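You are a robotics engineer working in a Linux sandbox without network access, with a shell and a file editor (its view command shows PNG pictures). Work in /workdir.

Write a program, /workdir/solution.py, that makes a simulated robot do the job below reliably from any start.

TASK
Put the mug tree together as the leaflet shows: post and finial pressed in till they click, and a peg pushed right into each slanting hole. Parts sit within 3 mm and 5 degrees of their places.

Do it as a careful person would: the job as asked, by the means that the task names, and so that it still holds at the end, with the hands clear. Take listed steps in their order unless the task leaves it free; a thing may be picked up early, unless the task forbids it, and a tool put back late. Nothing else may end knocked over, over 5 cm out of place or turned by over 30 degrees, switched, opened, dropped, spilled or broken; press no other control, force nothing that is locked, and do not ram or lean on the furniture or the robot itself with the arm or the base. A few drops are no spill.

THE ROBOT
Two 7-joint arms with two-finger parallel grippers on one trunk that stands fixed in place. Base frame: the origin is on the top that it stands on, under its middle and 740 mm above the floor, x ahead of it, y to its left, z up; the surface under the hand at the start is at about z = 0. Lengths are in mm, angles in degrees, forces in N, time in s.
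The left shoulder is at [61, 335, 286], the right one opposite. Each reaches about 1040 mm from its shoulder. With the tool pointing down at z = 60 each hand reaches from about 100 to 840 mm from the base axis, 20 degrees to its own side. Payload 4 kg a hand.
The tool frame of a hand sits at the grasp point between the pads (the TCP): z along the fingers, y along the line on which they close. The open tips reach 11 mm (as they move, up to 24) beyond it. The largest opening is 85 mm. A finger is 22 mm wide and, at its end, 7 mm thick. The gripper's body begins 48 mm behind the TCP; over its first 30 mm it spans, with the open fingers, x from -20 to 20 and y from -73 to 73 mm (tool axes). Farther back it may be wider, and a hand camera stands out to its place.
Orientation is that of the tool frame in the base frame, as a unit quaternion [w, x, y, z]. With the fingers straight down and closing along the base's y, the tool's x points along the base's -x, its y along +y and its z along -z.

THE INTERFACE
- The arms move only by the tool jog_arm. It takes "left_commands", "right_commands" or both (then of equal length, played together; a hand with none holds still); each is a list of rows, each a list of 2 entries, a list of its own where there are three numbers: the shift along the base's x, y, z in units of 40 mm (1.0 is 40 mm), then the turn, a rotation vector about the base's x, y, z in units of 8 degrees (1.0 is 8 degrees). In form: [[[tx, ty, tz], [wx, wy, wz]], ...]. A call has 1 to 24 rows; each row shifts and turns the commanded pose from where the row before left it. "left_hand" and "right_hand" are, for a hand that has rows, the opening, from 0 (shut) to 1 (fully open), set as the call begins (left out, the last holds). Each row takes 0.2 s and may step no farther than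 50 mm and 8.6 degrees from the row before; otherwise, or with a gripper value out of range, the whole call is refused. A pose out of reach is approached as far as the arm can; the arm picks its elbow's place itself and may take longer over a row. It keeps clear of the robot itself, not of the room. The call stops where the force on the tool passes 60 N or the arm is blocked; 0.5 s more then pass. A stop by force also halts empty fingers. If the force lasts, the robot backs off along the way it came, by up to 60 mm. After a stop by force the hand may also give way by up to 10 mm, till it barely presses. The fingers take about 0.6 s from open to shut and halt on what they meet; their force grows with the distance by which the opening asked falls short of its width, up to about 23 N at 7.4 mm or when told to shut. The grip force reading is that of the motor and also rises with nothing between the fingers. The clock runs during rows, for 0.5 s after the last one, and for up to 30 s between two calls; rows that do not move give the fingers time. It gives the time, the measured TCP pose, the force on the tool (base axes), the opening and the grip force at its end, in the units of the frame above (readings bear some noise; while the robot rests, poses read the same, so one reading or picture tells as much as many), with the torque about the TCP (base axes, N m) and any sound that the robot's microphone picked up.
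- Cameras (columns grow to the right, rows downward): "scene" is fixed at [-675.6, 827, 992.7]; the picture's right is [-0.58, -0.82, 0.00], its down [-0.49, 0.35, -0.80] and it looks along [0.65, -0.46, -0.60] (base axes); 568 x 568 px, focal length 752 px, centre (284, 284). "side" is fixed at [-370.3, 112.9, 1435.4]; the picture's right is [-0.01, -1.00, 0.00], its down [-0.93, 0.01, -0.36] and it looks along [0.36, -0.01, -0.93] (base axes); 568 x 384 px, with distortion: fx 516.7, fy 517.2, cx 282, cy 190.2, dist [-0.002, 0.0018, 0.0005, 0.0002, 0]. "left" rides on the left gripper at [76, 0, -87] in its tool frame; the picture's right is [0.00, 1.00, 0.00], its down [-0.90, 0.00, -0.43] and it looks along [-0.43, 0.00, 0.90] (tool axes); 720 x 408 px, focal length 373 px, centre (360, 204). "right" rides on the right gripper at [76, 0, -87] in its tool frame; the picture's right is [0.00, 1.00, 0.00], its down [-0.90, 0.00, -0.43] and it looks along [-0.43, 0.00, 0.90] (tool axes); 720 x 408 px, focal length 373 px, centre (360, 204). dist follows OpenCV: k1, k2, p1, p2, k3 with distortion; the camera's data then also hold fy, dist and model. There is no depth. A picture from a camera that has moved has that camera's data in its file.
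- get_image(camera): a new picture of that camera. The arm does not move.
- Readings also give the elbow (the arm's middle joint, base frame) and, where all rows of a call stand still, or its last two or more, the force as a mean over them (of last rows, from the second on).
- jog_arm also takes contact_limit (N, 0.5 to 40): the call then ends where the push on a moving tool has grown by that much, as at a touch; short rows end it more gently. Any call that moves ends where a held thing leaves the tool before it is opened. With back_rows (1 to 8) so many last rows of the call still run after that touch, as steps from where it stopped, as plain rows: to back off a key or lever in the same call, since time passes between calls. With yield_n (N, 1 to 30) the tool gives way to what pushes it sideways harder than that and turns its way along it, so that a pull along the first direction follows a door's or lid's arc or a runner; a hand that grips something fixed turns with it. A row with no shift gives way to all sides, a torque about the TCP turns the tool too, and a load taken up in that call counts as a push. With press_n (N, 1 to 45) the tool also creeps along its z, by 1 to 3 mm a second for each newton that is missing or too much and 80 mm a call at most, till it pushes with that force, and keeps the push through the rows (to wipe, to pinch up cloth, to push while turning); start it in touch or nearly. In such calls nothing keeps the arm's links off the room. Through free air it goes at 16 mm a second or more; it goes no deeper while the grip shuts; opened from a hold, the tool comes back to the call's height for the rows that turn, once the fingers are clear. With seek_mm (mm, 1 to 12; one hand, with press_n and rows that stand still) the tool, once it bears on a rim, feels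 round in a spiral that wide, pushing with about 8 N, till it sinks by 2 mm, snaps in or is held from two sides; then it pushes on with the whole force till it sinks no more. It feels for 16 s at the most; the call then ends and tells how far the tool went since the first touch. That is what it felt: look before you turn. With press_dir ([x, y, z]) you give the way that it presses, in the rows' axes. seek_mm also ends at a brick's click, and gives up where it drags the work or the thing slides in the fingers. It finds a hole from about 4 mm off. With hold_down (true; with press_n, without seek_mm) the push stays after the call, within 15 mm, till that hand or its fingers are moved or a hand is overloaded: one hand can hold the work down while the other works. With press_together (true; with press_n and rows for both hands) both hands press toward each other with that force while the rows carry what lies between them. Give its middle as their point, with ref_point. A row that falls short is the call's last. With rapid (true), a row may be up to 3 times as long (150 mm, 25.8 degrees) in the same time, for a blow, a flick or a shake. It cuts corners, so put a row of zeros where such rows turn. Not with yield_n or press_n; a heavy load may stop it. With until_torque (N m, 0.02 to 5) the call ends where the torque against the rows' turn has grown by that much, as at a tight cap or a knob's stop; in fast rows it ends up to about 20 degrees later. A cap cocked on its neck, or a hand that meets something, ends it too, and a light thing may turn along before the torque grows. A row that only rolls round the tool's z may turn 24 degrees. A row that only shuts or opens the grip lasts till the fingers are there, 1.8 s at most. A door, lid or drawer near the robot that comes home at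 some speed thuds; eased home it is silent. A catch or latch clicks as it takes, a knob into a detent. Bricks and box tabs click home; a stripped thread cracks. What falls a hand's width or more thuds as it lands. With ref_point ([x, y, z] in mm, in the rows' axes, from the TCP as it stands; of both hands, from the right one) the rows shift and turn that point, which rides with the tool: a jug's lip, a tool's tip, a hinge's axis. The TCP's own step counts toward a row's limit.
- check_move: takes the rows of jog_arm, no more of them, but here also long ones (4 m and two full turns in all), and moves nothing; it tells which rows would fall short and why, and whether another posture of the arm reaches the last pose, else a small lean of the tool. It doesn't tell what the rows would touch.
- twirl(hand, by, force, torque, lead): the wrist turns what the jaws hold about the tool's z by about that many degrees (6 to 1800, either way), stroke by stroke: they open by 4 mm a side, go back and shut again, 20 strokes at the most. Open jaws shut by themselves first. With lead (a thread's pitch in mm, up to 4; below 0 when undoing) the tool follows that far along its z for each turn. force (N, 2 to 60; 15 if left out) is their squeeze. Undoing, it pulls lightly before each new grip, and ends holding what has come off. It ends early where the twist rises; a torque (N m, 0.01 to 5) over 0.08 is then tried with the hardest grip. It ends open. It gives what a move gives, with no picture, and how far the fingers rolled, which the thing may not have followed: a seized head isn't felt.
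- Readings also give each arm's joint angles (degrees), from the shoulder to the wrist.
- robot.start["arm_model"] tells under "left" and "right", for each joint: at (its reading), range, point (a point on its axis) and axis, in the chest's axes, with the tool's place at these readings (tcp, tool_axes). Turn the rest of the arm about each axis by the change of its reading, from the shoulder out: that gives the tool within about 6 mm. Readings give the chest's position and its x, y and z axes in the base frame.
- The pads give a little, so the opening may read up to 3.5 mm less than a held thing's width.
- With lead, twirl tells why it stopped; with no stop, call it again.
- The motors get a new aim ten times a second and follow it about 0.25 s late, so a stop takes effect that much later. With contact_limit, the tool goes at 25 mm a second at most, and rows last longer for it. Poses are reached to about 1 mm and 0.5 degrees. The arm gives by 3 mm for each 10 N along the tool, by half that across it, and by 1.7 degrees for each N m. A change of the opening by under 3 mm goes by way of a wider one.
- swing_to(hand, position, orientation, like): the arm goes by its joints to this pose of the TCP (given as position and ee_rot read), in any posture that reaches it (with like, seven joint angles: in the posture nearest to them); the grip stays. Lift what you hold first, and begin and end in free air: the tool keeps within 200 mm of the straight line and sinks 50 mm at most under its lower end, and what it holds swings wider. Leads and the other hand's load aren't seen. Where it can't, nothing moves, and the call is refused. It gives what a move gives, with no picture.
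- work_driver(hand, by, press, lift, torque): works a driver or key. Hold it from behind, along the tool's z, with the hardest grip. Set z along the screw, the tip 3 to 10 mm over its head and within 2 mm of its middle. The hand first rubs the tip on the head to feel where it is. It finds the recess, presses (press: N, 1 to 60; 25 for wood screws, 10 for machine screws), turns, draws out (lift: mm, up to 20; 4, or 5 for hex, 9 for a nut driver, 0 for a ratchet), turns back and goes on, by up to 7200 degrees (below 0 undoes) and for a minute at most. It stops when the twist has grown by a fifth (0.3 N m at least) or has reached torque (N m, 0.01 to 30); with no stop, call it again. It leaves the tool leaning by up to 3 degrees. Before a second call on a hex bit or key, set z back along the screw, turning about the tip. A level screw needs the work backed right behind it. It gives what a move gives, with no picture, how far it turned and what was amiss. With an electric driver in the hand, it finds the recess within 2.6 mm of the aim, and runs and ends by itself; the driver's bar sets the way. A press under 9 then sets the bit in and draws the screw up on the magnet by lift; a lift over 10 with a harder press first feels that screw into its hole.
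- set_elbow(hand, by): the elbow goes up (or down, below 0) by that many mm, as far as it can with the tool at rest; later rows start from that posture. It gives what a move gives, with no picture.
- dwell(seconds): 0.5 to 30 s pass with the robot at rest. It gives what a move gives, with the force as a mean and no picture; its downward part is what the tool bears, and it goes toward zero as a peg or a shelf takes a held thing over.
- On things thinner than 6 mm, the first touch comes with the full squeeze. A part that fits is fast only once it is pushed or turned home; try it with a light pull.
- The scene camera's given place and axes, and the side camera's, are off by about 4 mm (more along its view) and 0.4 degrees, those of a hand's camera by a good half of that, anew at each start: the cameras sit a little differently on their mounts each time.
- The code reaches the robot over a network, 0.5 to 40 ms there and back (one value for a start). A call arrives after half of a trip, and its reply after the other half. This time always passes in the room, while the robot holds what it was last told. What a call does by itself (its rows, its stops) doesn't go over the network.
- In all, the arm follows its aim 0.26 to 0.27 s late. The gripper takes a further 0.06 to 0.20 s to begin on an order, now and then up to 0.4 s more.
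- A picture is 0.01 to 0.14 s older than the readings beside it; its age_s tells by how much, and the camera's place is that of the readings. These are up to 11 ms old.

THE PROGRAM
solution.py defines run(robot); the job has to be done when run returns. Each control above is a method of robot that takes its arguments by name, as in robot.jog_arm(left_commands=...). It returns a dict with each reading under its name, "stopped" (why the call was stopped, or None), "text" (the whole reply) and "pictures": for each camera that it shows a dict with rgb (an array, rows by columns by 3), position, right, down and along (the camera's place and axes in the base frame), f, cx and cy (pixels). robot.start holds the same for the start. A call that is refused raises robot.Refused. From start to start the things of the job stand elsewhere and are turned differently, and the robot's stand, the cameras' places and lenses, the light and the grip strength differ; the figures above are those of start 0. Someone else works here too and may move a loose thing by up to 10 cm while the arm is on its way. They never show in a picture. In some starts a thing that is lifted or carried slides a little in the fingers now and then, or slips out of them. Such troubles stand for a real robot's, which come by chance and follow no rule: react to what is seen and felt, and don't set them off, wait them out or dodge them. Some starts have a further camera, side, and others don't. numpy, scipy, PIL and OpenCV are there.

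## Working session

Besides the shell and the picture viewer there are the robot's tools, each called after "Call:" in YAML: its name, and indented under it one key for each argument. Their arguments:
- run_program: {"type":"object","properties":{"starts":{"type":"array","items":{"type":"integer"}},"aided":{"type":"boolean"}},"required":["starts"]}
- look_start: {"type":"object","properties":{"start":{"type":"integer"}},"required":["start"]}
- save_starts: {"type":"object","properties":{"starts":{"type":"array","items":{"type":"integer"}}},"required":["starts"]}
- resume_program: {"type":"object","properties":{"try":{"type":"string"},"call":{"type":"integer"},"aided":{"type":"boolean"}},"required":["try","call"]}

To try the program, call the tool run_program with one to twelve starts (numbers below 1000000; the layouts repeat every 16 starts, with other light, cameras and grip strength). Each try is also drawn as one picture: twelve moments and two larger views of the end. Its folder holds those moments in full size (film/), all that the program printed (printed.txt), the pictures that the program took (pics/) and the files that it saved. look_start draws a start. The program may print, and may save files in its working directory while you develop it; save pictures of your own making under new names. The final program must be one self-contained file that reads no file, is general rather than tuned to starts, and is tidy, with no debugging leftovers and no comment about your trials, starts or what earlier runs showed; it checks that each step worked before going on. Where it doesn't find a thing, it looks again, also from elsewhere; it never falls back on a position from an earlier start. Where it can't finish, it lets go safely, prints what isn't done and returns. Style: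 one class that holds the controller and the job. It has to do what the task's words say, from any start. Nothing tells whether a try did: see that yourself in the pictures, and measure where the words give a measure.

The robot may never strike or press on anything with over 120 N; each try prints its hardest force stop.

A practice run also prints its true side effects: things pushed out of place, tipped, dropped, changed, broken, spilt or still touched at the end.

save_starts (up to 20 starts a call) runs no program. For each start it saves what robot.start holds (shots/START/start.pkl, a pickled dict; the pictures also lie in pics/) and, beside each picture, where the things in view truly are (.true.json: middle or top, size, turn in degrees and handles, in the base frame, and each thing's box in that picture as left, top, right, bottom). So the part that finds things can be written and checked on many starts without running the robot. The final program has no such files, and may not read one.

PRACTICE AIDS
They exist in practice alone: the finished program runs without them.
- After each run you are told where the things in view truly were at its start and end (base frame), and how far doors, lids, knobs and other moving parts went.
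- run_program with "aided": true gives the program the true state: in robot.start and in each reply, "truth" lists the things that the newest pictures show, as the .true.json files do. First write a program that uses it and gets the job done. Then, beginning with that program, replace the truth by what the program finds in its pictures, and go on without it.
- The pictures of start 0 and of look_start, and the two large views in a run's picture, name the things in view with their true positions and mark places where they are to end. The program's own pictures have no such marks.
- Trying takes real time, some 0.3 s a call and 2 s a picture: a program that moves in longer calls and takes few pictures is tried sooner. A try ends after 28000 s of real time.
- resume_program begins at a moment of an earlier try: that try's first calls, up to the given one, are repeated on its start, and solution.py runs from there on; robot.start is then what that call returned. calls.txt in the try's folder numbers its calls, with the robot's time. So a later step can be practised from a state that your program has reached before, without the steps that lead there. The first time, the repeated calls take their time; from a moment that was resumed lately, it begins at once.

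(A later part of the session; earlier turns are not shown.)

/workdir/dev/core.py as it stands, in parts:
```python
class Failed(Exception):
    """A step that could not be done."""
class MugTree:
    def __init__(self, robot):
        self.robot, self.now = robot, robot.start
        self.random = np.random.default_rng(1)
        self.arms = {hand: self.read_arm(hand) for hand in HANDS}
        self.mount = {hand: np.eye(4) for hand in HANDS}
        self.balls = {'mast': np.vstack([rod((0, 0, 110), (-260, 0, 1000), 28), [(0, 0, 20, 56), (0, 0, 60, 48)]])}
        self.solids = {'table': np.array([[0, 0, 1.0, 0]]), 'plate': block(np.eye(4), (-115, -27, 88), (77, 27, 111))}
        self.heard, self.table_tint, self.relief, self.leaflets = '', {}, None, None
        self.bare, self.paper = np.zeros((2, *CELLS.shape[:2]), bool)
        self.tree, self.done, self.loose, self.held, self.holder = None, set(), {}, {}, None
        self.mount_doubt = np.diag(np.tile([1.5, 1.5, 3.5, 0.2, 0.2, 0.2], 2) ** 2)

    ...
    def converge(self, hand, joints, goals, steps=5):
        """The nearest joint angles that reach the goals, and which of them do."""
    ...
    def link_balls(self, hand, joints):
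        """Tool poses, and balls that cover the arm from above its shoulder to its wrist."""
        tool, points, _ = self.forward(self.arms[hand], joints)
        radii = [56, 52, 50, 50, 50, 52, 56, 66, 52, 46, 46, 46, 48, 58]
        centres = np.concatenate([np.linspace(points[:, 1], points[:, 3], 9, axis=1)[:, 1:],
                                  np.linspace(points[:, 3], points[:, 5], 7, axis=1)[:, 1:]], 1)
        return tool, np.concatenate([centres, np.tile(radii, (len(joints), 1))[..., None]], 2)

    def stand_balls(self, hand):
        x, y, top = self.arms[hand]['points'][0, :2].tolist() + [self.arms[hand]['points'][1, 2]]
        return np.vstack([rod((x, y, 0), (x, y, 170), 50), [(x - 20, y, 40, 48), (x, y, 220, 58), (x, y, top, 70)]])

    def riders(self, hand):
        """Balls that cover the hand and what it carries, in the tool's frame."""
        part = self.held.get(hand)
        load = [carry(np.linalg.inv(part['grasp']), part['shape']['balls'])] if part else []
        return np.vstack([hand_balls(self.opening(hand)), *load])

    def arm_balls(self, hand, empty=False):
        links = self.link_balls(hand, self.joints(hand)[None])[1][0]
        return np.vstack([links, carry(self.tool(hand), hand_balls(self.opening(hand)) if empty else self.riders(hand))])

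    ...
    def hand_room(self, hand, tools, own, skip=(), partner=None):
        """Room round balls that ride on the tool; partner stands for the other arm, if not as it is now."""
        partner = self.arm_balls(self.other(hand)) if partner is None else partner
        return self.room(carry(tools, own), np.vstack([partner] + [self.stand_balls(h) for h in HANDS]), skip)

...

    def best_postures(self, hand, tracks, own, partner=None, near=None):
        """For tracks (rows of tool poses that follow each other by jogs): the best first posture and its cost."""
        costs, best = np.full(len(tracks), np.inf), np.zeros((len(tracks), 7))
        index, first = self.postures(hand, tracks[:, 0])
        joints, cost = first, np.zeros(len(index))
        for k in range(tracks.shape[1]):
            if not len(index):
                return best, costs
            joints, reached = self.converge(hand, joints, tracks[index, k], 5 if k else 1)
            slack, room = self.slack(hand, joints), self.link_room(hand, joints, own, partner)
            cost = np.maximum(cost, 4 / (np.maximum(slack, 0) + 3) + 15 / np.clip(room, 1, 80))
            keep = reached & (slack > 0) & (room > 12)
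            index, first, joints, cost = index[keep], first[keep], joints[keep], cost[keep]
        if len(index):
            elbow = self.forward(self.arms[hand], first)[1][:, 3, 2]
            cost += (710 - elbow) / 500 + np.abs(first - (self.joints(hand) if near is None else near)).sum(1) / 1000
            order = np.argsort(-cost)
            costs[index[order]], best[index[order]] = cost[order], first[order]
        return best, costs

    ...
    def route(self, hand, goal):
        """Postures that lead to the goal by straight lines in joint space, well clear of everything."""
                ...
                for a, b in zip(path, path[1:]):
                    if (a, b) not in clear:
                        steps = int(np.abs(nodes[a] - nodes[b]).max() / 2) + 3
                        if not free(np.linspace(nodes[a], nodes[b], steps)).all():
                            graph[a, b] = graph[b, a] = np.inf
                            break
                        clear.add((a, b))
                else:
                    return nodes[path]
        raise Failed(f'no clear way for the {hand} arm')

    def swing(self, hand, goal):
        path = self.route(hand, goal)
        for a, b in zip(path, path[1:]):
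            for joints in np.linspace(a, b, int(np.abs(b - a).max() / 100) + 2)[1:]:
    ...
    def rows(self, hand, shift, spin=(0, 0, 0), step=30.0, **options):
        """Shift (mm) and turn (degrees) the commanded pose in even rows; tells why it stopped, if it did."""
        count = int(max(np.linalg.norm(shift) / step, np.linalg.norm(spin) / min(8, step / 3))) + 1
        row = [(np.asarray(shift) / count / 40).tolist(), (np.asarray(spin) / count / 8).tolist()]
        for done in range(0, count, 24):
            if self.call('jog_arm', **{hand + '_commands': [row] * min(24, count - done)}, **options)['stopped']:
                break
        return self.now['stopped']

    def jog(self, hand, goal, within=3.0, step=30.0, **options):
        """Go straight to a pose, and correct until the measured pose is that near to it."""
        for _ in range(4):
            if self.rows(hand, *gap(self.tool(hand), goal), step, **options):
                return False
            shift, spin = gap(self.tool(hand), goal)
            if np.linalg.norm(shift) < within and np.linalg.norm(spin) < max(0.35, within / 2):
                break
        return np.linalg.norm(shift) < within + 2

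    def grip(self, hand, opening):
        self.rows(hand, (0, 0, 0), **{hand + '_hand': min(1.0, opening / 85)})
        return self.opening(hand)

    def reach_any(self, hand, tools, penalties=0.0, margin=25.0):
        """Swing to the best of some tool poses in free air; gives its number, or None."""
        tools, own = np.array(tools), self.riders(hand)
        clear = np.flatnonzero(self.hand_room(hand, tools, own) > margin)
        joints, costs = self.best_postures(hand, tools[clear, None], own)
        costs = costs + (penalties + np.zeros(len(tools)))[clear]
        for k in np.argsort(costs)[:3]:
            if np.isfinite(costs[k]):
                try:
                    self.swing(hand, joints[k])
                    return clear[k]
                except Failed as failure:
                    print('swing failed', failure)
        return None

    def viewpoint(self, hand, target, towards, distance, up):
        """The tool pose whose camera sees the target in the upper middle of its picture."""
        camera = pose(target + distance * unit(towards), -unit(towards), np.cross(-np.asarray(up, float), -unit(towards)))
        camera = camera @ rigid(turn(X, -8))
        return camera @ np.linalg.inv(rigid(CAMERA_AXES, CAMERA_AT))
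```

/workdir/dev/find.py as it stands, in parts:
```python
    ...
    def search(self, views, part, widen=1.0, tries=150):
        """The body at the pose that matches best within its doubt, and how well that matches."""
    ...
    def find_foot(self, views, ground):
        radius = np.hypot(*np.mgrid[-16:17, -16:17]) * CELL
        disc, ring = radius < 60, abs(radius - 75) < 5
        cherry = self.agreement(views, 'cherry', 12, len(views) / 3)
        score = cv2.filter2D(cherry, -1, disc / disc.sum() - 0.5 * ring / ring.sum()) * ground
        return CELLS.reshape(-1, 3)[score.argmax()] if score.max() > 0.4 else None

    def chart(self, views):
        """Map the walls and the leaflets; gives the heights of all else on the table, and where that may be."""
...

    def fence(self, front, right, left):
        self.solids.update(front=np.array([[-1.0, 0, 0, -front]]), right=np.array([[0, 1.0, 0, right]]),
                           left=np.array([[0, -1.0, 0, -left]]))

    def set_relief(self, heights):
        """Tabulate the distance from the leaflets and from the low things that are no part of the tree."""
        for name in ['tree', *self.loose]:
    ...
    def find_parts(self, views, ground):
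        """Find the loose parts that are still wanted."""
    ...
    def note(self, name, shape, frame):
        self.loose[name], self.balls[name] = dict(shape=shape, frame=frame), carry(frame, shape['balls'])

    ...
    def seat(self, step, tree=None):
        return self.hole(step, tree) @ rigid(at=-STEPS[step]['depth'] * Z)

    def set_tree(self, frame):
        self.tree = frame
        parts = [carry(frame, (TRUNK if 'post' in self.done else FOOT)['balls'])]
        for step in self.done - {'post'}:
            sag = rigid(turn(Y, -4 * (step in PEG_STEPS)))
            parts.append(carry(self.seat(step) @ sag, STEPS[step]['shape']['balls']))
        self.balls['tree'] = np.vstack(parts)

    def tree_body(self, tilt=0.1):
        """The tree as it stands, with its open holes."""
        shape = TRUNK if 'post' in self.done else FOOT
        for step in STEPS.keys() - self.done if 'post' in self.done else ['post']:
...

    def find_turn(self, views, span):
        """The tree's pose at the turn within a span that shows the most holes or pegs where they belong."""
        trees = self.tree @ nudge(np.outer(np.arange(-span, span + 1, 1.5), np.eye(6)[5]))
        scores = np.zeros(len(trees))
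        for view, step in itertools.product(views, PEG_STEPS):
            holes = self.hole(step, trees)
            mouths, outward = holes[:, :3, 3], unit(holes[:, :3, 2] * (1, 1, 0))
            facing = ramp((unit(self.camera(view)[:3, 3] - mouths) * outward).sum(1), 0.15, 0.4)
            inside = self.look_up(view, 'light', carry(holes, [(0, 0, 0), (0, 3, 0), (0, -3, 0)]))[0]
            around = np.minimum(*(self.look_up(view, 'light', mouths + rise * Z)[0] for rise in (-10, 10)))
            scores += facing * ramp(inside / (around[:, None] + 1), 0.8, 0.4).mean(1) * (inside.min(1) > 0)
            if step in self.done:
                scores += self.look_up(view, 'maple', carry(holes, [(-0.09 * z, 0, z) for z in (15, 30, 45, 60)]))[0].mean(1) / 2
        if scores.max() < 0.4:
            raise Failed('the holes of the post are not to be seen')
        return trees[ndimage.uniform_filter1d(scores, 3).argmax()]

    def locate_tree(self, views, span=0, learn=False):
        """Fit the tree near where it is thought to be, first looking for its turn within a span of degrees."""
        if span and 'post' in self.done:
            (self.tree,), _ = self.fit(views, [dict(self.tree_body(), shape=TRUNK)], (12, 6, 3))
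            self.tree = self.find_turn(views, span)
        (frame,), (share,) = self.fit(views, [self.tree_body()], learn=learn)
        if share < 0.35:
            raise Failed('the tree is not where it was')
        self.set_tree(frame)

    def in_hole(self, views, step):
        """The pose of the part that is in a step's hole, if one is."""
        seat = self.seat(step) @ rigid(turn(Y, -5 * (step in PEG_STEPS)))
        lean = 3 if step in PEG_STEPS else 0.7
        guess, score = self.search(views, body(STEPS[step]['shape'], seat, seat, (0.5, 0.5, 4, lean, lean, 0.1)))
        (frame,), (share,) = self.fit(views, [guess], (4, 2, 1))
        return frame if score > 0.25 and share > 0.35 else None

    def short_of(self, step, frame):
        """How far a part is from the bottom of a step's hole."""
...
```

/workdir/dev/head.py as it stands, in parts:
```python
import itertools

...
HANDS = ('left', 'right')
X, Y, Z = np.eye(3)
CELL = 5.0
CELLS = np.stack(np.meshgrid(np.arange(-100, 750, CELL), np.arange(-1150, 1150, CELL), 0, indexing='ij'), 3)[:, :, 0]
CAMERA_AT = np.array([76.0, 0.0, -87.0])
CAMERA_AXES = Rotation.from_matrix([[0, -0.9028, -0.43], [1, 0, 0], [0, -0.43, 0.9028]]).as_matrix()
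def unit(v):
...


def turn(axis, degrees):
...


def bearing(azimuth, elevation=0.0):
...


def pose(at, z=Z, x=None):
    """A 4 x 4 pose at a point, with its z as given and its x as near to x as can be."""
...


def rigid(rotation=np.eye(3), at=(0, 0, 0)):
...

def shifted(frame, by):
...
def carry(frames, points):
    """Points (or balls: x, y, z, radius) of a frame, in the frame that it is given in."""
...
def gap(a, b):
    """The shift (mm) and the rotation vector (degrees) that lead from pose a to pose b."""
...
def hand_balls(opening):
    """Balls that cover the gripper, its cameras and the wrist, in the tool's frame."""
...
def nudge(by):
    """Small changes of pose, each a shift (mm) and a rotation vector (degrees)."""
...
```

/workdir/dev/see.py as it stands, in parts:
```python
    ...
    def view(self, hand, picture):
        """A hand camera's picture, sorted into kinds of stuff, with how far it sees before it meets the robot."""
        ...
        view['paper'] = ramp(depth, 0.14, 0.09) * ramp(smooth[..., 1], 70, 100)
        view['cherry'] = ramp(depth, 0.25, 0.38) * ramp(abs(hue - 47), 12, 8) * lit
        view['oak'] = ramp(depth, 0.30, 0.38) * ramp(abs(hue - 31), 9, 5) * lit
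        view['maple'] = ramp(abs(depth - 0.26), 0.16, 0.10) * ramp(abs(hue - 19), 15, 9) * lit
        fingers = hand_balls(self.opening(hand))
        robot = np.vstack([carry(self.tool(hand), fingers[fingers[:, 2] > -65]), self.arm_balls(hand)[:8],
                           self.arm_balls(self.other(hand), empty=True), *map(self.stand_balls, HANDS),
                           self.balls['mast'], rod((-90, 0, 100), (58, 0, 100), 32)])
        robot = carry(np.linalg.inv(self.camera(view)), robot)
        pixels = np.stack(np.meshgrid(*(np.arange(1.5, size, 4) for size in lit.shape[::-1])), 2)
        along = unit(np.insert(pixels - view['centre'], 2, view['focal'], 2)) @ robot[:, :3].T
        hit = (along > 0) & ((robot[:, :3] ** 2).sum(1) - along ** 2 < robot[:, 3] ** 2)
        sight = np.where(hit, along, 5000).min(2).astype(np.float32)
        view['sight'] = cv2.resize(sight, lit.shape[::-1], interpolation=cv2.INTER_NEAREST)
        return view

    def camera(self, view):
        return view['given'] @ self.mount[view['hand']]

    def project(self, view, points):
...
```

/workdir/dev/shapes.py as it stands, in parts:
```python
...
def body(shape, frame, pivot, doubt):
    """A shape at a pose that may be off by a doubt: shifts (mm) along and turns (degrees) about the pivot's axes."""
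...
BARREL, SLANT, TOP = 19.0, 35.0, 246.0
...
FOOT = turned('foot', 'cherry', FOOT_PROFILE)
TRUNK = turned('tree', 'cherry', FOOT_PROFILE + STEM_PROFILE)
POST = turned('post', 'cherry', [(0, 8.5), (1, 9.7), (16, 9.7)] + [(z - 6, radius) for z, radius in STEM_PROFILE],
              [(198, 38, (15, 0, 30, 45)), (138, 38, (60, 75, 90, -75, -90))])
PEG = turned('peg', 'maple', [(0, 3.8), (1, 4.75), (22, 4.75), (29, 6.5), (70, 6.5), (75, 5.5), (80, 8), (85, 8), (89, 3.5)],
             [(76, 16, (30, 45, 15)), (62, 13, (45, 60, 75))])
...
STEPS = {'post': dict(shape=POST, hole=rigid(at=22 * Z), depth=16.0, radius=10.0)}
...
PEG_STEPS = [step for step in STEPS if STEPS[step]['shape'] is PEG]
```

```bash
cd /workdir && python3 - <<'E'
t=open('/workdir/dev/core.py').read()
t=t[:t.index("    def jog(self")]+'''    def jog(self, hand, goal, within=3.0, step=30.0, **options):
        """Go straight to a pose, and correct until the measured pose is that near to it."""
        for _ in range(4):
            if self.rows(hand, *gap(self.tool(hand), goal), step, **options):
                raise Failed(self.now['stopped'])
            shift, spin = gap(self.tool(hand), goal)
            if np.linalg.norm(shift) < within and np.linalg.norm(spin) < max(0.5, within / 2):
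                break
        if np.linalg.norm(shift) > within + 2:
            raise Failed(f'the {hand} hand falls short')

    def grip(self, hand, opening):
        self.rows(hand, (0, 0, 0), **{hand + '_hand': min(1.0, opening / 85)})
        return self.opening(hand)

    def release(self, hand, opening):
        """Open the fingers and draw them back."""
        self.grip(hand, opening)
        self.held.pop(hand, None)
        self.rows(hand, -BACK * self.tool(hand)[:3, 2], step=12)

    def rate(self, hand, tracks, own, margin, skip=(), partner=None):
        """The best first posture for each track, and a cost that is infinite where it leaves less than a margin."""
        joints, costs, room = np.zeros((len(tracks), 7)), np.full(len(tracks), np.inf), np.full(len(tracks), np.inf)
        for k in np.argsort(tracks[..., 2, 3].mean(0)):
            if np.any(clear := room > margin):
                room[clear] = np.minimum(room[clear], self.hand_room(hand, tracks[clear, k], own, skip, partner))
        if np.any(clear := room > margin):
            joints[clear], costs[clear] = self.best_postures(hand, tracks[clear], own, partner)
        return joints, costs + 5 / np.clip(room - margin + 2, 2, 40)

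    def swing_to_best(self, hand, joints, costs, purpose):
        """Swing to the cheapest of some postures that there is a way to; gives its number."""
        for k in np.argsort(costs)[:4]:
            if np.isfinite(costs[k]) and (path := self.route(hand, joints[k])) is not None:
                self.swing(hand, path)
                return k
        raise Failed(f'the {hand} arm finds no way to {purpose}')

    def go_to_any(self, hand, tools, penalties, purpose):
        joints, costs = self.rate(hand, np.array(tools)[:, None], self.riders(hand), 20)
        self.swing_to_best(hand, joints, costs + penalties, purpose)

    def park(self, hand):
        """Bring a hand up and out to its own side of the work."""
        middle, side = 0 if self.tree is None else self.tree[1, 3], 1 if hand == 'left' else -1
        spots = list(itertools.product((240, 320), (220, 290, 360), (430, 500), range(0, 360, 45)))
        tools = [pose((x, middle + side * out, z), -Z, bearing(angle)) for x, out, z, angle in spots]
        self.go_to_any(hand, tools, [(360 - out) / 200 for _, out, _, _ in spots], 'stand aside')
'''
t=t.replace("""                    return nodes[path]
        raise Failed(f'no clear way for the {hand} arm')

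    def swing(self, hand, goal):
        path = self.route(hand, goal)
""","""                    return nodes[path]
        return None

    def swing(self, hand, path):
""")
t=t.replace("def best_postures(self, hand, tracks, own, partner=None, near=None):","def best_postures(self, hand, tracks, own, partner=None):").replace("(self.joints(hand) if near is None else near)","self.joints(hand)")
t=t.replace("self.tree, self.done, self.loose, self.held, self.holder = None, set(), {}, {}, None","self.tree, self.done, self.loose, self.held, self.holder = None, set(), {}, {}, None\n        self.bounds = np.zeros(3)")
open('/workdir/dev/core.py','w').write(t)

t=open('/workdir/dev/see.py').read()
a=t.index("        robot = carry(np.linalg.inv(self.camera(view)), robot)"); b=t.index("    def camera(")
t=t[:a]+'''        return self.veiled(dict(view, sight=np.full(lit.shape, 5000, np.float32)), robot)

    def veiled(self, view, balls):
        """The view with its sight cut short where these balls are in the way."""
        balls, size = carry(np.linalg.inv(self.camera(view)), balls), view['sight'].shape[::-1]
        pixels = np.stack(np.meshgrid(*(np.arange(1.5, side, 4) for side in size)), 2)
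        along = unit(np.insert(pixels - view['centre'], 2, view['focal'], 2)) @ balls[:, :3].T
        hit = (along > 0) & ((balls[:, :3] ** 2).sum(1) - along ** 2 < balls[:, 3] ** 2)
        sight = np.where(hit, along, 5000).min(2).astype(np.float32)
        return dict(view, sight=np.minimum(view['sight'], cv2.resize(sight, size, interpolation=cv2.INTER_NEAREST)))

'''+t[b:]
open('/workdir/dev/see.py','w').write(t)

t=open('/workdir/dev/find.py').read()
t=t.replace("""    def fence(self, front, right, left):
        self.solids.update(front=np.array([[-1.0, 0, 0, -front]]), right=np.array([[0, 1.0, 0, right]]),
                           left=np.array([[0, -1.0, 0, -left]]))
""","""    def fence(self, front, right, left):
        \"\"\"Widen the space that is known to be free of walls.\"\"\"
        self.bounds = np.maximum(self.bounds, (front, -right, left))
        for name, outward, bound in zip(('front', 'right', 'left'), (X, -Y, Y), self.bounds):
            self.solids[name] = -np.append(outward, bound)[None]
""")
t=t.replace("""        lean = 3 if step in PEG_STEPS else 0.7
""","""        lean = 3 if step in PEG_STEPS else 0.7
        views = [self.veiled(view, carry(self.tree, (FOOT if step == 'post' else TRUNK)['balls'])) for view in views]
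""")
open('/workdir/dev/find.py','w').write(t)

t=open('/workdir/dev/head.py').read()
t=t.replace("CELL = 5.0\n","BACK, LIFT, WAIT, FAR, NEAR = 55.0, 70.0, 100.0, 30.0, 5.0\nCELL = 5.0\n")
t+='''

def spun(frame, angles):
    """A pose turned about its own z by each of the angles."""
    return frame @ nudge(np.outer(angles, np.eye(6)[5]))


def backed(tools):
    return tools @ rigid(at=-BACK * Z)


def grasp(height, lean, back=0.0):
    """The tool's pose in the frame of a part, which it takes from above at a height, leaning toward the part's x."""
    return rigid(turn(X, 180) @ turn(Y, -lean), height * Z) @ rigid(at=-back * Z)


def viewpoint(eye, target, up):
    """The tool pose whose camera sees the target from the eye, in the upper middle of its picture."""
    camera = pose(eye, target - eye, np.cross(target - eye, up)) @ rigid(turn(X, -8))
    return camera @ np.linalg.inv(rigid(CAMERA_AXES, CAMERA_AT))
'''
open('/workdir/dev/head.py','w').write(t)
E
sed -i 's/trees = self.tree @ nudge(np.outer(np.arange(-span, span + 1, 1.5), np.eye(6)\[5\]))/trees = spun(self.tree, np.arange(-span, span + 1, 1.5))/' dev/find.py
cat > dev/job.py <<'E'

    # ---------------------------------------------------------------- looking round

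    def free_hands(self):
        return [hand for hand in HANDS if hand not in self.held]

    def overview(self, hand, middle, spread, height, views):
        """A view of the table from high up near some y, from a place unlike those of the earlier views."""
        eyes = self.random.uniform((100, -spread, height), (400, spread, height + 80), (250, 3)) + middle * Y
        tools = np.array([viewpoint(eye, np.array([190, 0.4 * eye[1] + 0.6 * middle, 0]), bearing(angle))
                          for eye, angle in zip(eyes, self.random.uniform(0, 360, len(eyes)))])
        apart = cdist(eyes, [(0, 0, 0)] + [view['given'][:3, 3] for view in views]).min(1)
        self.go_to_any(hand, tools, abs(tools[:, 0, 1]) - np.minimum(apart, 250) / 150, 'look over the table')
        return self.look(hand)

    def watch(self, hand, target, distance, views):
        """A view of a point from the side, across the line of sight of the earlier views."""
        ways = np.array([bearing(angle, rise) for angle in range(0, 360, 15) for rise in (15, 28, 42, 55)])
        sights = np.insert(target + np.linspace(40, distance, 16)[:, None] * ways[:, None], 3, 0, 2)
        fixed = np.vstack([self.arm_balls(self.other(hand), empty=True), *map(self.stand_balls, HANDS)])
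        ways = ways[self.room(sights, fixed, ['tree']) > 12]
        earlier = unit([(view['given'][:3, 3] - target) * (1, 1, 0) for view in views] + [np.zeros(3)])
        penalties = 1.5 * ways[:, 2] ** 2 + 1.5 * ((unit(ways * (1, 1, 0)) @ earlier.T) ** 2).sum(1)
        tools = [viewpoint(target + distance * way, target, up) for way in ways
                 for up in (Z, -Z, np.cross(Z, way), np.cross(way, Z))]
        self.go_to_any(hand, tools, np.repeat(penalties, 4), 'watch from the side')
        return self.look(hand)

    def inspect(self):
        """Look the tree over from two sides, and take stock of what sits in its holes."""
        views = []
        for hand in (2 * self.free_hands())[:2]:
            views.append(self.watch(hand, self.tree[:3, 3] + 150 * Z, 350, views))
        self.locate_tree(views, 180, learn=True)
        for step in list(STEPS)[1:]:
            frame, clicked = self.in_hole(views, step), step in self.done
            self.done.discard(step)
            if frame is not None and self.short_of(step, frame) < 2.5 and (clicked or step in PEG_STEPS):
                self.done.add(step)
            elif frame is not None:
                self.note(step, STEPS[step]['shape'], frame)
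        self.set_tree(self.tree)
        for hand in self.free_hands():
            self.park(hand)

    def survey(self):
        """Find the foot and all loose parts afresh, and map what is in the way."""
        views, middle, inspected = [], 0, False
        if self.tree is None:
            views = [self.overview(hand, self.arms[hand]['points'][0, 1], 30, 560, []) for hand in HANDS]
            foot = self.find_foot(views, self.chart(views)[1])
            self.tree = None if foot is None else rigid(at=foot)
        for name in self.loose:
            del self.balls[name]
        self.loose = {}
        for offset in (0, 0, 350, -350):
            middle = middle if self.tree is None else self.tree[1, 3]
            for hand in self.free_hands():
                self.park(self.other(hand))
                for _ in range(4):
                    views.append(self.overview(hand, middle + offset, 330, 440, views))
            self.park(hand)
            heights, ground = self.chart(views)
            if (foot := self.find_foot(views, ground)) is None:
                continue
            self.set_tree(pose(foot, Z, None if self.tree is None else self.tree[:3, 0]))
            self.locate_tree(views, learn=True)
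            if 'post' in self.done and not inspected:
                self.inspect()
            elif not inspected and (frame := self.in_hole(views, 'post')) is not None:
                self.note('post', POST, frame)
            inspected = True
            complete = self.find_parts(views, ground)
            self.set_relief(heights)
            if complete:
                return
        if not inspected:
            raise Failed('the foot is not to be found')

    # ---------------------------------------------------------------- picking up

    def insertions(self, step, hold, tree=None, outs=(FAR,)):
        """Tracks that bring a part from some way out into a step's hole and draw back, at each turn about its axis."""
        frames = spun(self.hole(step, tree), np.arange(0, 360, 15))
        tools = [frames @ rigid(at=out * Z) @ hold for out in (*outs, -STEPS[step]['depth'])]
        return np.stack(tools + [backed(tools[-1])], 1)

    def facing(self, step, azimuth):
        """The tree's pose when a peg's hole is turned to an azimuth."""
        way = STEPS[step]['hole'][:3, 2]
        return pose(self.tree[:3, 3] * (1, 1, 0), Z, bearing(azimuth - np.degrees(np.arctan2(way[1], way[0]))))

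    def insertion_cost(self, hand, step, hold, own):
        trees = [self.facing(step, azimuth) for azimuth in range(0, 360, 45)] if step in PEG_STEPS else [None]
        tracks = np.vstack([self.insertions(step, hold, tree)[::2] for tree in trees])
        return self.rate(hand, tracks, own, 3, ['tree'], np.zeros((0, 4)))[1].min()

    def plan_pick(self, hand, step):
        """Ways for a hand to take a part for a step, with their first postures and costs."""
        shape, plans = STEPS[step]['shape'], []
        names = [step] if step in self.loose else [name for name in self.loose if self.loose[name]['shape'] is shape]
        for rank, (height, width, leans) in enumerate(shape['grasps']):
            onward = {}
            for name in names:
                frame = self.loose[name]['frame']
                lying = frame[2, 2] < 0.4
                if rank and not lying:
                    continue
                opening = width + (9 if lying else 20)
                own = np.vstack([hand_balls(opening), hand_balls(width)[:12]])
                options = [(lean, grasp(height, lean, back), 0.1 * k + back / 20 + 2 * (lying and not rank))
                           for k, lean in enumerate(leans) for back in ((0, 4, 8, 12, 15, 17.5) if lying else (0,))]
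                for lean, hold, penalty in options:
                    frames = spun(frame, np.arange(0, 360, 6 if lying else 15))
                    tools, lift = frames @ hold, LIFT * (Z if lying else frame[:3, 2])
                    tracks = np.stack([backed(tools), tools, shifted(tools, lift)], 1)
                    joints, costs = self.rate(hand, tracks, own, 1, [name, 'tree'] if name in STEPS else [name])
                    if np.isfinite(costs.min()) and lean not in onward:
                        onward[lean] = self.insertion_cost(hand, step, hold, own)
                    k = costs.argmin()
                    plans.append(dict(name=name, shape=shape, hand=hand, grasp=hold, width=width, opening=opening,
                                      frame=frames[k], lift=lift, joints=joints[k],
                                      cost=costs[k] + penalty + onward.get(lean, np.inf)))
        return plans

    def fetch(self, step):
        """Pick up a part for a step with the hand that can best put it in; gives that hand."""
        plans = [plan for hand in HANDS for plan in self.plan_pick(hand, step)]
        if not plans:
            raise Failed(f'no loose part is to be found for the {step}')
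        hand = min(plans, key=lambda plan: plan['cost'])['hand']
        plans = [plan for plan in plans if plan['hand'] == hand]
        self.grip(hand, min(plans, key=lambda plan: plan['cost'])['opening'])
        plan = plans[self.swing_to_best(hand, *([plan[key] for plan in plans] for key in ('joints', 'cost')), f'take the {step}')]
        shape, views = plan['shape'], [self.look(hand)]
        middle = rigid(at=carry(plan['frame'], shape['length'] / 2 * Z))
        (frame,), (share,) = self.fit(views, [body(shape, plan['frame'], middle, (3, 3, 0.7, 0.7, 0.7, 2))])
        if share < 0.35:
            raise Failed(f"the {shape['name']} is not where it was")
        self.grip(hand, plan['opening'])
        try:
            self.jog(hand, backed(frame @ plan['grasp']))
            self.jog(hand, frame @ plan['grasp'], 1.0, 10, contact_limit=8)
            if abs(self.grip(hand, 0) - plan['width'] + 1) > 4:
                raise Failed(f"the fingers missed the {shape['name']}")
        except Failed:
            self.release(hand, plan['opening'])
            raise
        del self.loose[plan['name']], self.balls[plan['name']]
        self.held[hand] = dict(plan, frame=frame, grasp=np.linalg.inv(frame) @ self.tool(hand))
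        for share, pace in ((0.35, 5), (0.65, 15)):
            if self.rows(hand, share * plan['lift'], step=pace):
                raise Failed(self.now['stopped'])
        self.measure(hand, [self.look(hand)])
        return hand

    def carried(self, hand):
        return self.tool(hand) @ np.linalg.inv(self.held[hand]['grasp'])

    def measure(self, hand, views, with_tree=False):
        """See how the part sits between the fingers, and with it how the tree stands."""
        part = self.held[hand]
        guess = body(part['shape'], self.carried(hand), self.tool(hand), (2.5, 0.7, 2.5, 1.5, 5, 1.5))
        for widen, tries in ((0.5, 100), (4, 600)):
            bodies = [self.search(views, guess, widen, tries)[0]] + [self.tree_body(0.5)] * with_tree
            frames, shares = self.fit(views, bodies, (5, 3, 1.5, 0.8))
            if shares[0] > 0.45:
                break
        if self.opening(hand) < 5 or shares[0] < 0.3:
            raise Failed(f"the {part['shape']['name']} is not to be seen in the hand")
        part['grasp'] = np.linalg.inv(frames[0]) @ self.tool(hand)
        if with_tree:
            if shares[1] < 0.3:
                raise Failed('the tree is not where it was')
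            self.set_tree(frames[1])

    def put_back(self, hand):
        """Set the held part down where it was taken from."""
        part = self.held[hand]
        tools = spun(part['frame'], np.arange(0, 360, 10)) @ part['grasp']
        tracks = np.stack([shifted(tools, part['lift']), tools, backed(tools)], 1)
        k = self.swing_to_best(hand, *self.rate(hand, tracks, hand_balls(part['opening']), -2), 'put the part down')
        self.rows(hand, *gap(self.tool(hand), tools[k]), 10, contact_limit=5)
        self.release(hand, part['opening'])

    # ---------------------------------------------------------------- turning and steadying the tree

    def clear_shift(self):
        """The least shift of the tree that lets its pegs swing round freely."""
        shifts = np.array([size * bearing(angle) for size in (0, 8, 16, 24, 32) for angle in range(0, 360, 30)])
        peg = carry(self.seat(PEG_STEPS[0], np.eye(4)) @ rigid(turn(Y, -6)), PEG['balls'])
        sweep = np.vstack(carry(spun(rigid(at=self.tree[:3, 3]), np.arange(0, 360, 10)), peg))
        stands = np.vstack([self.stand_balls(hand) for hand in HANDS])
        above = self.room(sweep + np.insert(shifts, 3, 0, 1)[:, None], stands, ['tree'])
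        below = self.room(carry(self.tree, FOOT['balls']) + np.insert(shifts, 3, 0, 1)[:, None] + (0, 0, 8, 0), stands, ['tree', 'table'])
        return shifts[np.argmax(np.minimum(above, 7) + np.minimum(below, 2) - np.linalg.norm(shifts, axis=1) / 20)]

    def turning(self, start, end, step, way):
        """The holder's tracks from the tree at one pose to another, with its camera on either side of a step's hole."""
        shift, spin = gap(start, end)
        angle = spin[2] - way * 360 * np.sign(spin[2])
        grips = spun(pose(start[:3, 3] + (TOP - 2) * Z, -Z, self.hole(step, start)[:3, 2]), (90, -90))
        moves = [shifted(grips @ rigid(turn(Z, -share * angle)), share * shift) for share in np.linspace(0, 1, 7)]
        return np.stack([backed(grips)] + moves, 1), angle

    def plan_turn(self, hand, step):
        """Where the tree should stand for a peg, how the holder gets it there and where the peg waits meanwhile."""
        holder, part, start, plans = self.other(hand), self.held[hand], self.tree, []
        own, shift = hand_balls(part['width'] + 14), self.clear_shift()
        trees = [shifted(self.facing(step, azimuth), shift) for azimuth in range(0, 360, 15)]
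        tracks = np.vstack([self.insertions(step, part['grasp'], tree, (WAIT, FAR))[::3] for tree in trees])
        alone = self.rate(hand, tracks, own, 3, ['tree'], np.zeros((0, 4)))[1].reshape(len(trees), -1).min(1)
        for k in np.argsort(alone)[:np.isfinite(alone).sum()]:
            self.set_tree(trees[k])
            tracks = self.insertions(step, part['grasp'], None, (WAIT, FAR))
            for way in (0, 1):
                turns, angle = self.turning(start, trees[k], step, way)
                if abs(angle) > 215:
                    continue
                firsts, efforts = self.rate(holder, turns, hand_balls(44), 5, ['tree'], np.zeros((0, 4)))
                for side in np.flatnonzero(np.isfinite(efforts)):
                    last = firsts[side][None]
                    for tool in turns[side]:
                        last = self.converge(holder, last, tool)[0]
                    partner = np.vstack([self.link_balls(holder, last)[1][0], carry(turns[side, -1], hand_balls(44))])
                    joints, costs = self.rate(hand, tracks, own, 3, (), partner)
                    costs += self.squint(step, tracks[:, 1], turns[side, -1]) + efforts[side] + abs(angle) / 400
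                    plans.append(dict(cost=costs.min(), joints=joints[costs.argmin()], tree=trees[k], way=way, side=side))
            if sum(np.isfinite(plan['cost']) for plan in plans) >= 10:
                break
        self.set_tree(start)
        return plans

    def squint(self, step, tools, other):
        """A cost for two cameras that see a hole's axis from nearly the same or from opposite sides."""
        inverse = np.linalg.inv(self.hole(step))
        ways = unit(carry(inverse @ np.vstack([tools, other[None]]), [CAMERA_AT])[:, 0] * (1, 1, 0))
        return 1.5 * (ways[:-1] @ ways[-1]) ** 2

    def turn_tree(self, hand, step):
        """With the free hand, turn a hole toward the peg in the other, and go on holding the tree down."""
        holder, plans = self.other(hand), self.plan_turn(hand, step)
        plan = plans[self.swing_to_best(hand, *([plan[key] for plan in plans] for key in ('joints', 'cost')), 'offer the peg')]
        turns = self.turning(self.tree, plan['tree'], step, plan['way'])[0][[plan['side']]]
        self.grip(holder, 44)
        self.swing_to_best(holder, *self.rate(holder, turns, hand_balls(44), 3, ['tree']), 'hold the tree')
        start = self.tree
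        self.locate_tree([self.look(holder)], 12)
        first = rigid(at=self.tree[:3, 3] - start[:3, 3]) @ turns[0, 1]
        angle = self.turning(start, plan['tree'], step, plan['way'])[1] - gap(start, self.tree)[1][2]
        self.holder = holder
        self.jog(holder, first, 1.0, 10, contact_limit=8)
        if not 24 < self.grip(holder, 0) < 32:
            raise Failed('the fingers missed the neck of the post')
        hold = np.linalg.inv(self.tool(holder)) @ self.tree
        shift = (plan['tree'] - self.tree)[:3, 3] * (1, 1, 0)
        if (self.rows(holder, 4 * Z) or self.rows(holder, shift, angle * Z, 24) or self.rows(holder, -3 * Z)):
            raise Failed(self.now['stopped'])
        self.call('jog_arm', **{holder + '_commands': [[[0, 0, 0], [0, 0, 0]]] * 5}, press_n=8, hold_down=True)
        self.tree = self.tool(holder) @ hold
        self.locate_tree([self.look(holder)], 28)

    def let_go_of_tree(self):
        holder, self.holder = self.holder, None
        self.release(holder, 44)

    # ---------------------------------------------------------------- putting in

    def lined_up(self, hand, step, out):
        """The nearest tool pose that has the part on its hole's axis, this far before the mouth."""
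        hole = self.hole(step)
        return pose(carry(hole, out * Z), hole[:3, 2], self.carried(hand)[:3, 0]) @ self.held[hand]['grasp']

    def offer(self, hand, step):
        """Bring the part before its hole, in a posture from which it can be pushed right in."""
        tracks = self.insertions(step, self.held[hand]['grasp'])
        joints, costs = self.rate(hand, tracks, hand_balls(self.held[hand]['width'] + 14), 2)
        if self.holder:
            costs += self.squint(step, tracks[:, 0], self.tool(self.holder))
        self.swing_to_best(hand, joints, costs, f'put in the {step}')

    def views_of_hole(self, hand, step, new):
        """What both cameras show of a hole; a free hand goes to a new place for it if asked, else looks from where it is."""
        other, views = self.other(hand), [self.look(hand)]
        if self.holder or new != 'only':
            views.append(self.look(other))
        if new and not self.holder:
            views.append(self.watch(other, carry(self.hole(step), 25 * Z), 200, views[-1:]))
        return views

    def push(self, hand, step):
        """Push the part along its hole's axis in short moves; tells whether it came home."""
        start, way = self.tool(hand)[:3, 3], -self.hole(step)[:3, 2]
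        travel, clicks = self.short_of(step, self.carried(hand)), step not in PEG_STEPS
        rest, self.heard = np.array(self.call('dwell', seconds=0.5)[hand + '_force']), ''
        gone = force = 0.0
        aside = np.zeros(3)
        while 'snap' not in self.heard and gone < travel + 5 and force < (5 if gone < travel - 4 else 14 if clicks else 7):
            if self.rows(hand, 3 * way - 0.6 * aside * (force < 2), step=2):
                return False
            moved = self.tool(hand)[:3, 3] - start
            gone, force = moved @ way, (rest - self.now[hand + '_force']) @ way
            aside = moved - gone * way
        self.rows(hand, -max(force - 2, 0) / 2 * way)
        return 'snap' in self.heard if clicks else force >= 7 and gone > travel - 3

    def insert(self, hand, step):
        """Line the held part up with its hole by sight and push it home, drawing back and aiming anew where it catches."""
        for _ in range(4):
            self.offer(hand, step)
            self.measure(hand, self.views_of_hole(hand, step, 'only'), True)
            try:
                for again in range(3):
                    self.jog(hand, self.lined_up(hand, step, NEAR), 1.5, 10, contact_limit=6)
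                    self.measure(hand, self.views_of_hole(hand, step, not again), True)
                    shift, spin = gap(self.tool(hand), self.lined_up(hand, step, NEAR))
                    if np.linalg.norm(shift) < 5 and np.linalg.norm(spin) < 3:
                        break
                self.jog(hand, self.lined_up(hand, step, NEAR), 0.7, 10)
                if self.push(hand, step):
                    if step in PEG_STEPS:
                        self.measure(hand, self.views_of_hole(hand, step, False), True)
                    if step not in PEG_STEPS or np.linalg.norm((self.carried(hand) - self.seat(step))[:3, 3]) < 2.5:
                        return
            except Failed:
                self.draw_out(hand, step)
                raise
            self.draw_out(hand, step)
        raise Failed(f'the {step} will not go in')

    def draw_out(self, hand, step):
        way = self.hole(step)[:3, 2]
        self.rows(hand, max(FAR + STEPS[step]['depth'] - self.short_of(step, self.carried(hand)), 0) * way, step=5)

    def carry_out(self, step):
        """One step of the leaflet, from picking up its part to seeing that it stays in."""
        for hand in list(self.held):
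            if self.held[hand]['shape'] is not STEPS[step]['shape']:
                self.put_back(hand)
        hand = next(iter(self.held), None) or self.fetch(step)
        if step in PEG_STEPS:
            self.turn_tree(hand, step)
        self.insert(hand, step)
        self.done.add(step)
        self.release(hand, self.held[hand]['width'] + 14)
        self.set_tree(self.tree)
        if step in PEG_STEPS:
            frame = self.in_hole([self.look(each) for each in HANDS], step)
            self.let_go_of_tree()
            if frame is None or self.short_of(step, frame) > 2.5:
                raise Failed(f'the {step} did not stay in')
            self.park(self.other(hand))
        self.park(hand)
        if step not in PEG_STEPS:
            self.grip(hand, 85)
            self.inspect()

    # ---------------------------------------------------------------- the job

    def stand_back(self):
        """Let go of the tree and bring both hands out of the way, keeping hold of a part that is carried."""
        self.held = {hand: part for hand, part in self.held.items() if self.opening(hand) > 5}
        if self.holder:
            self.let_go_of_tree()
        if self.tree is None:
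            for hand in HANDS:
                self.rows(hand, max(10, 400 - self.tool(hand)[2, 3]) * Z, step=45)
            balls = np.vstack([self.arm_balls(hand) for hand in HANDS] + [self.stand_balls(hand) + (400, 0, 0, 100) for hand in HANDS])
            low, high = (balls[:, :2] - balls[:, 3:]).min(0) - 25, (balls[:, :2] + balls[:, 3:]).max(0) + 25
            self.fence(high[0], low[1], high[1])
            return
        for hand in sorted(HANDS, key=lambda hand: -self.tool(hand)[2, 3]):
            self.park(hand)
            if hand not in self.held:
                self.grip(hand, 85)

    def assemble(self):
        setbacks = Counter()
        while len(self.done) < len(STEPS) and max(setbacks.values(), default=0) < 5:
            try:
                self.stand_back()
                self.survey()
                for _ in STEPS:
                    if step := next((step for step in STEPS if step not in self.done), None):
                        self.carry_out(step)
            except Failed as failure:
                print(f'Looking again, since {failure}.')
                setbacks[len(self.done)] += 1
        for action in [partial(self.put_back, hand) for hand in self.held] + [self.stand_back]:
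            try:
                action()
            except Failed as failure:
                print(f'Could not clear away, since {failure}.')
        missing = [step for step in STEPS if step not in self.done]
        print(f"Not done: {', '.join(missing)}." if missing else 'The mug tree is put together.')
E
cat > dev/tail.py <<'E'


def run(robot):
    MugTree(robot).assemble()
E
sed -i 's/^import itertools$/import itertools\nfrom collections import Counter\nfrom functools import partial/' dev/head.py
cat > dev/dbg.py <<'E'

# ---- development helpers
import time, pickle, traceback, os
np.set_printoptions(precision=2, suppress=True, linewidth=200)
LOG=open('log.txt','w')
def log(*a): print(*a,file=LOG,flush=True)
def extra(r): return [l for l in r['text'].split('\n') if not l.startswith(('left_','right_','chest','time_s')) and 'joints allow' not in l]
def tr(r,n='m'): return [(t['name'][-4:],t['centre'],t['yaw'],t['tilt']) for t in r.get('truth',[]) if t['name'].startswith(('mug','maple')) and n in t['name']]
def brief(F): return f"{F[:3,3].round(1)} el {np.degrees(np.arcsin(np.clip(F[2,2],-1,1))):.1f} az {np.degrees(np.arctan2(F[1,2],F[0,2])):.1f} yaw {np.degrees(np.arctan2(F[1,0],F[0,0])):.1f}"
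class Dev(MugTree):
    ncall=0; nfit=0; quiet=0; depth=0
    def call(s,c,**a):
        r=super().call(c,**a); s.ncall+=1
        if c=='dwell': return r
        h=a.get('hand') or ('left' if 'left_commands' in a else 'right')
        d=''
        if c=='swing_to' and abs(s.joints(h)-a['like']).max()>8: d=f"dq {s.joints(h)-a['like']}"
        log('   ',s.ncall,c[:5],h[0],*[f'{k}={np.round(v,2)}' for k,v in a.items() if k not in('hand','position','orientation','like') and 'commands' not in k],f"t={r['time_s']}",r[h+'_position'],'F',r[h+'_force'],'o',r[h+'_opening'],'q',np.round(s.joints(h)).astype(int).tolist(),d,extra(r) or '')
        return r
    def look(s,h):
        v=super().look(h); s.ncall+=1; v['n']=s.ncall; log('   ',s.ncall,'pic',h); return v
    def fit(s,views,bodies,*a,**k):
        fr,sh=super().fit(views,bodies,*a,**k)
        if s.quiet: return fr,sh
        s.nfit+=1
        for j,(b,F) in enumerate(zip(bodies,fr)):
            c=carry(F,b['shape']['length']/2*Z); T=[t for t in s.now.get('truth',[]) if b['shape']['name'] in t['name'] and t['name'].startswith('m')]
            if b['shape']['name']=='tree': c=carry(F,126*Z); T=[t for t in s.now.get('truth',[]) if t['name']=='mug tree post']
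            t=min(T,key=lambda t:np.linalg.norm(c-t['centre'])) if T else None
            log(f"  fit{s.nfit}",[v['n'] for v in views][:3],b['shape']['name'],brief(F),f"share {sh[j]:.2f}/{s.dbg['tally'][j,1]:.0f}",'d',s.dbg['state'][12+7*j:18+7*j],t and f"err {(c-t['centre']).round(1)} {t['tilt']} {t['yaw']}")
        if len(views)<=3:
            out=[]; keep=s.mount; s.mount=s.dbg['mount']
            for v in views:
                im=v['rgb'].astype(np.uint8)[...,::-1].copy(); im[v['sight']<150]//=2
                for _,w,m,_ in s.dbg['marks']:
                    if w is v:
                        for q,e in zip(s.project(v,m['points']),m['miss']): cv2.circle(im,tuple(int(round(x*16)) for x in q),12,(0,255,0) if abs(e)<1.2 else (0,0,255),-1,cv2.LINE_AA,4)
                out.append(im)
            s.mount=keep; cv2.imwrite(f'fit{s.nfit:03d}.jpg',np.hstack(out))
        return fr,sh
    def candidates(s,views,shape,ground):
        s.quiet=1; r=sorted(super().candidates(views,shape,ground),key=lambda r:-r[0]); s.quiet=0
        log('  cand',shape['name'],[(round(float(a),2),F[:3,3].round().tolist(),round(float(F[2,2]),1)) for a,F in r[:8]]); return r
    def swing_to_best(s,h,j,c,p):
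        log('  best',h,p,np.sort(c)[:3],np.isfinite(c).sum(),len(c)); return super().swing_to_best(h,j,c,p)
    def push(s,h,step):
        log('  push',step,'tip',carry(np.linalg.inv(s.hole(step)),s.carried(h)[:3,3])); r=super().push(h,step); log('  pushed',r,'short',s.short_of(step,s.carried(h))); return r
    def in_hole(s,v,step):
        F=super().in_hole(v,step); log('  in_hole',step,None if F is None else (np.linalg.inv(s.seat(step))@F)[:3,3].round(1),None if F is None else np.degrees((np.linalg.inv(s.seat(step))@F)[:2,2]).round(1)); return F
def traced(name):
    f=getattr(Dev,name)
    def g(s,*a,**k):
        t=time.process_time(); log('>',name,*[x for x in a if isinstance(x,str)],f"call {s.ncall} t={s.now['time_s']}")
        try: return f(s,*a,**k)
        except Failed as e:
            if not hasattr(e,'told'): log('FAILED',name,e); e.told=1
            raise
        finally:
            if name in('survey','carry_out','plan_turn','fetch'): log('<',name,f'cpu {time.process_time()-t:.1f}')
    setattr(Dev,name,g)
for n in 'survey inspect fetch put_back plan_turn turn_tree insert carry_out stand_back'.split(): traced(n)
def run(robot):
    s=Dev(robot); t=time.time()
    try: s.assemble()
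    except Exception: log(traceback.format_exc()); print(traceback.format_exc()[-600:])
    log('END',sorted(s.done),time.time()-t,time.process_time(),tr(s.now))
E
cat > mk.sh <<'E'
#!/bin/bash
cd /workdir
P="dev/head.py dev/shapes.py dev/core.py dev/see.py dev/find.py dev/job.py"
if [ "$1" = final ]; then cat $P dev/tail.py | grep -v '# DEV' > solution.py; else cat $P dev/dbg.py $(for f in "$@"; do echo dev/$f.py; done) > solution.py; fi
python3 -m py_compile solution.py
E
./mk.sh; python3 -m pyflakes solution.py 2>/dev/null | head; wc -l solution.py
```

```text
1294 solution.py
```

Call:
run_program:
  starts: [0]
  aided: true

```text
start 0: the program ran to its end; ended at 233 s after 127 calls; force stops 0; side effects: mt post is still touched; mt peg5 is still touched; picture: runs/021_start0/film.png
truly, at the start (base frame, mm): mug tree foot middle [175.0, 17.0, 11.0], turned 95.0 degrees; maple peg middle [3.0, 221.0, 45.0], turned -81.0 degrees; maple peg middle [11.0, 167.0, 45.0], turned -81.0 degrees; maple peg middle [57.0, 229.0, 45.0], turned -81.0 degrees; maple peg middle [65.0, 176.0, 45.0], turned -81.0 degrees; maple peg middle [111.0, 238.0, 45.0], turned -81.0 degrees; maple peg middle [120.0, 184.0, 45.0], turned -81.0 degrees; mug tree post middle [232.0, -262.0, 120.0], turned 161.0 degrees; maple finial middle [0.0, -144.0, 24.0], turned -46.0 degrees; leaflet middle [447.0, 570.0, 133.0], turned -90.0 degrees; leaflet middle [427.0, -17.0, 133.0], turned -83.0 degrees; yellow pen blank middle [255.0, 420.0, 40.0], turned -90.0 degrees; end bushing middle [207.0, 420.0, 27.0], turned -90.0 degrees; purple pen blank middle [255.0, 720.0, 44.0], turned -90.0 degrees; right peg board middle [183.0, 420.0, 20.0], turned -90.0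 degrees; black spacer middle [159.0, 420.0, 25.0], turned -90.0 degrees
truly, at the end (base frame, mm): mug tree foot middle [174.0, 15.0, 11.0], turned 72.0 degrees; maple peg middle [3.0, 221.0, 45.0], turned -81.0 degrees; maple peg middle [11.0, 167.0, 45.0], turned -81.0 degrees; maple peg middle [57.0, 229.0, 45.0], turned -81.0 degrees; maple peg middle [65.0, 176.0, 45.0], turned -81.0 degrees; maple peg middle [111.0, 238.0, 45.0], turned -81.0 degrees; maple peg middle [211.0, -117.0, 181.0], turned 3.0 degrees; mug tree post middle [174.0, 15.0, 126.0], turned 106.0 degrees; maple finial middle [0.0, -144.0, 24.0], turned -46.0 degrees; post board middle [128.0, -130.0, 9.0], turned -90.0 degrees; leaflet middle [427.0, -17.0, 133.0], turned -83.0 degrees; dowel board middle [61.0, 202.0, 9.0], turned -81.0 degrees; knurled mandrel nut middle [198.0, 345.0, 8.0], turned -90.0 degrees
nc(a, 'round', decimals=decimals, out=out)
    return _wrapit(obj, method, *args, **kwds)
    result = getattr(arr, method)(*args, **kwds)
numpy._core._exceptions._UFuncOutputCastingError: Cannot cast ufunc 'multiply' output from dtype('float64') to dtype('bool') with casting rule 'same_kind'
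```

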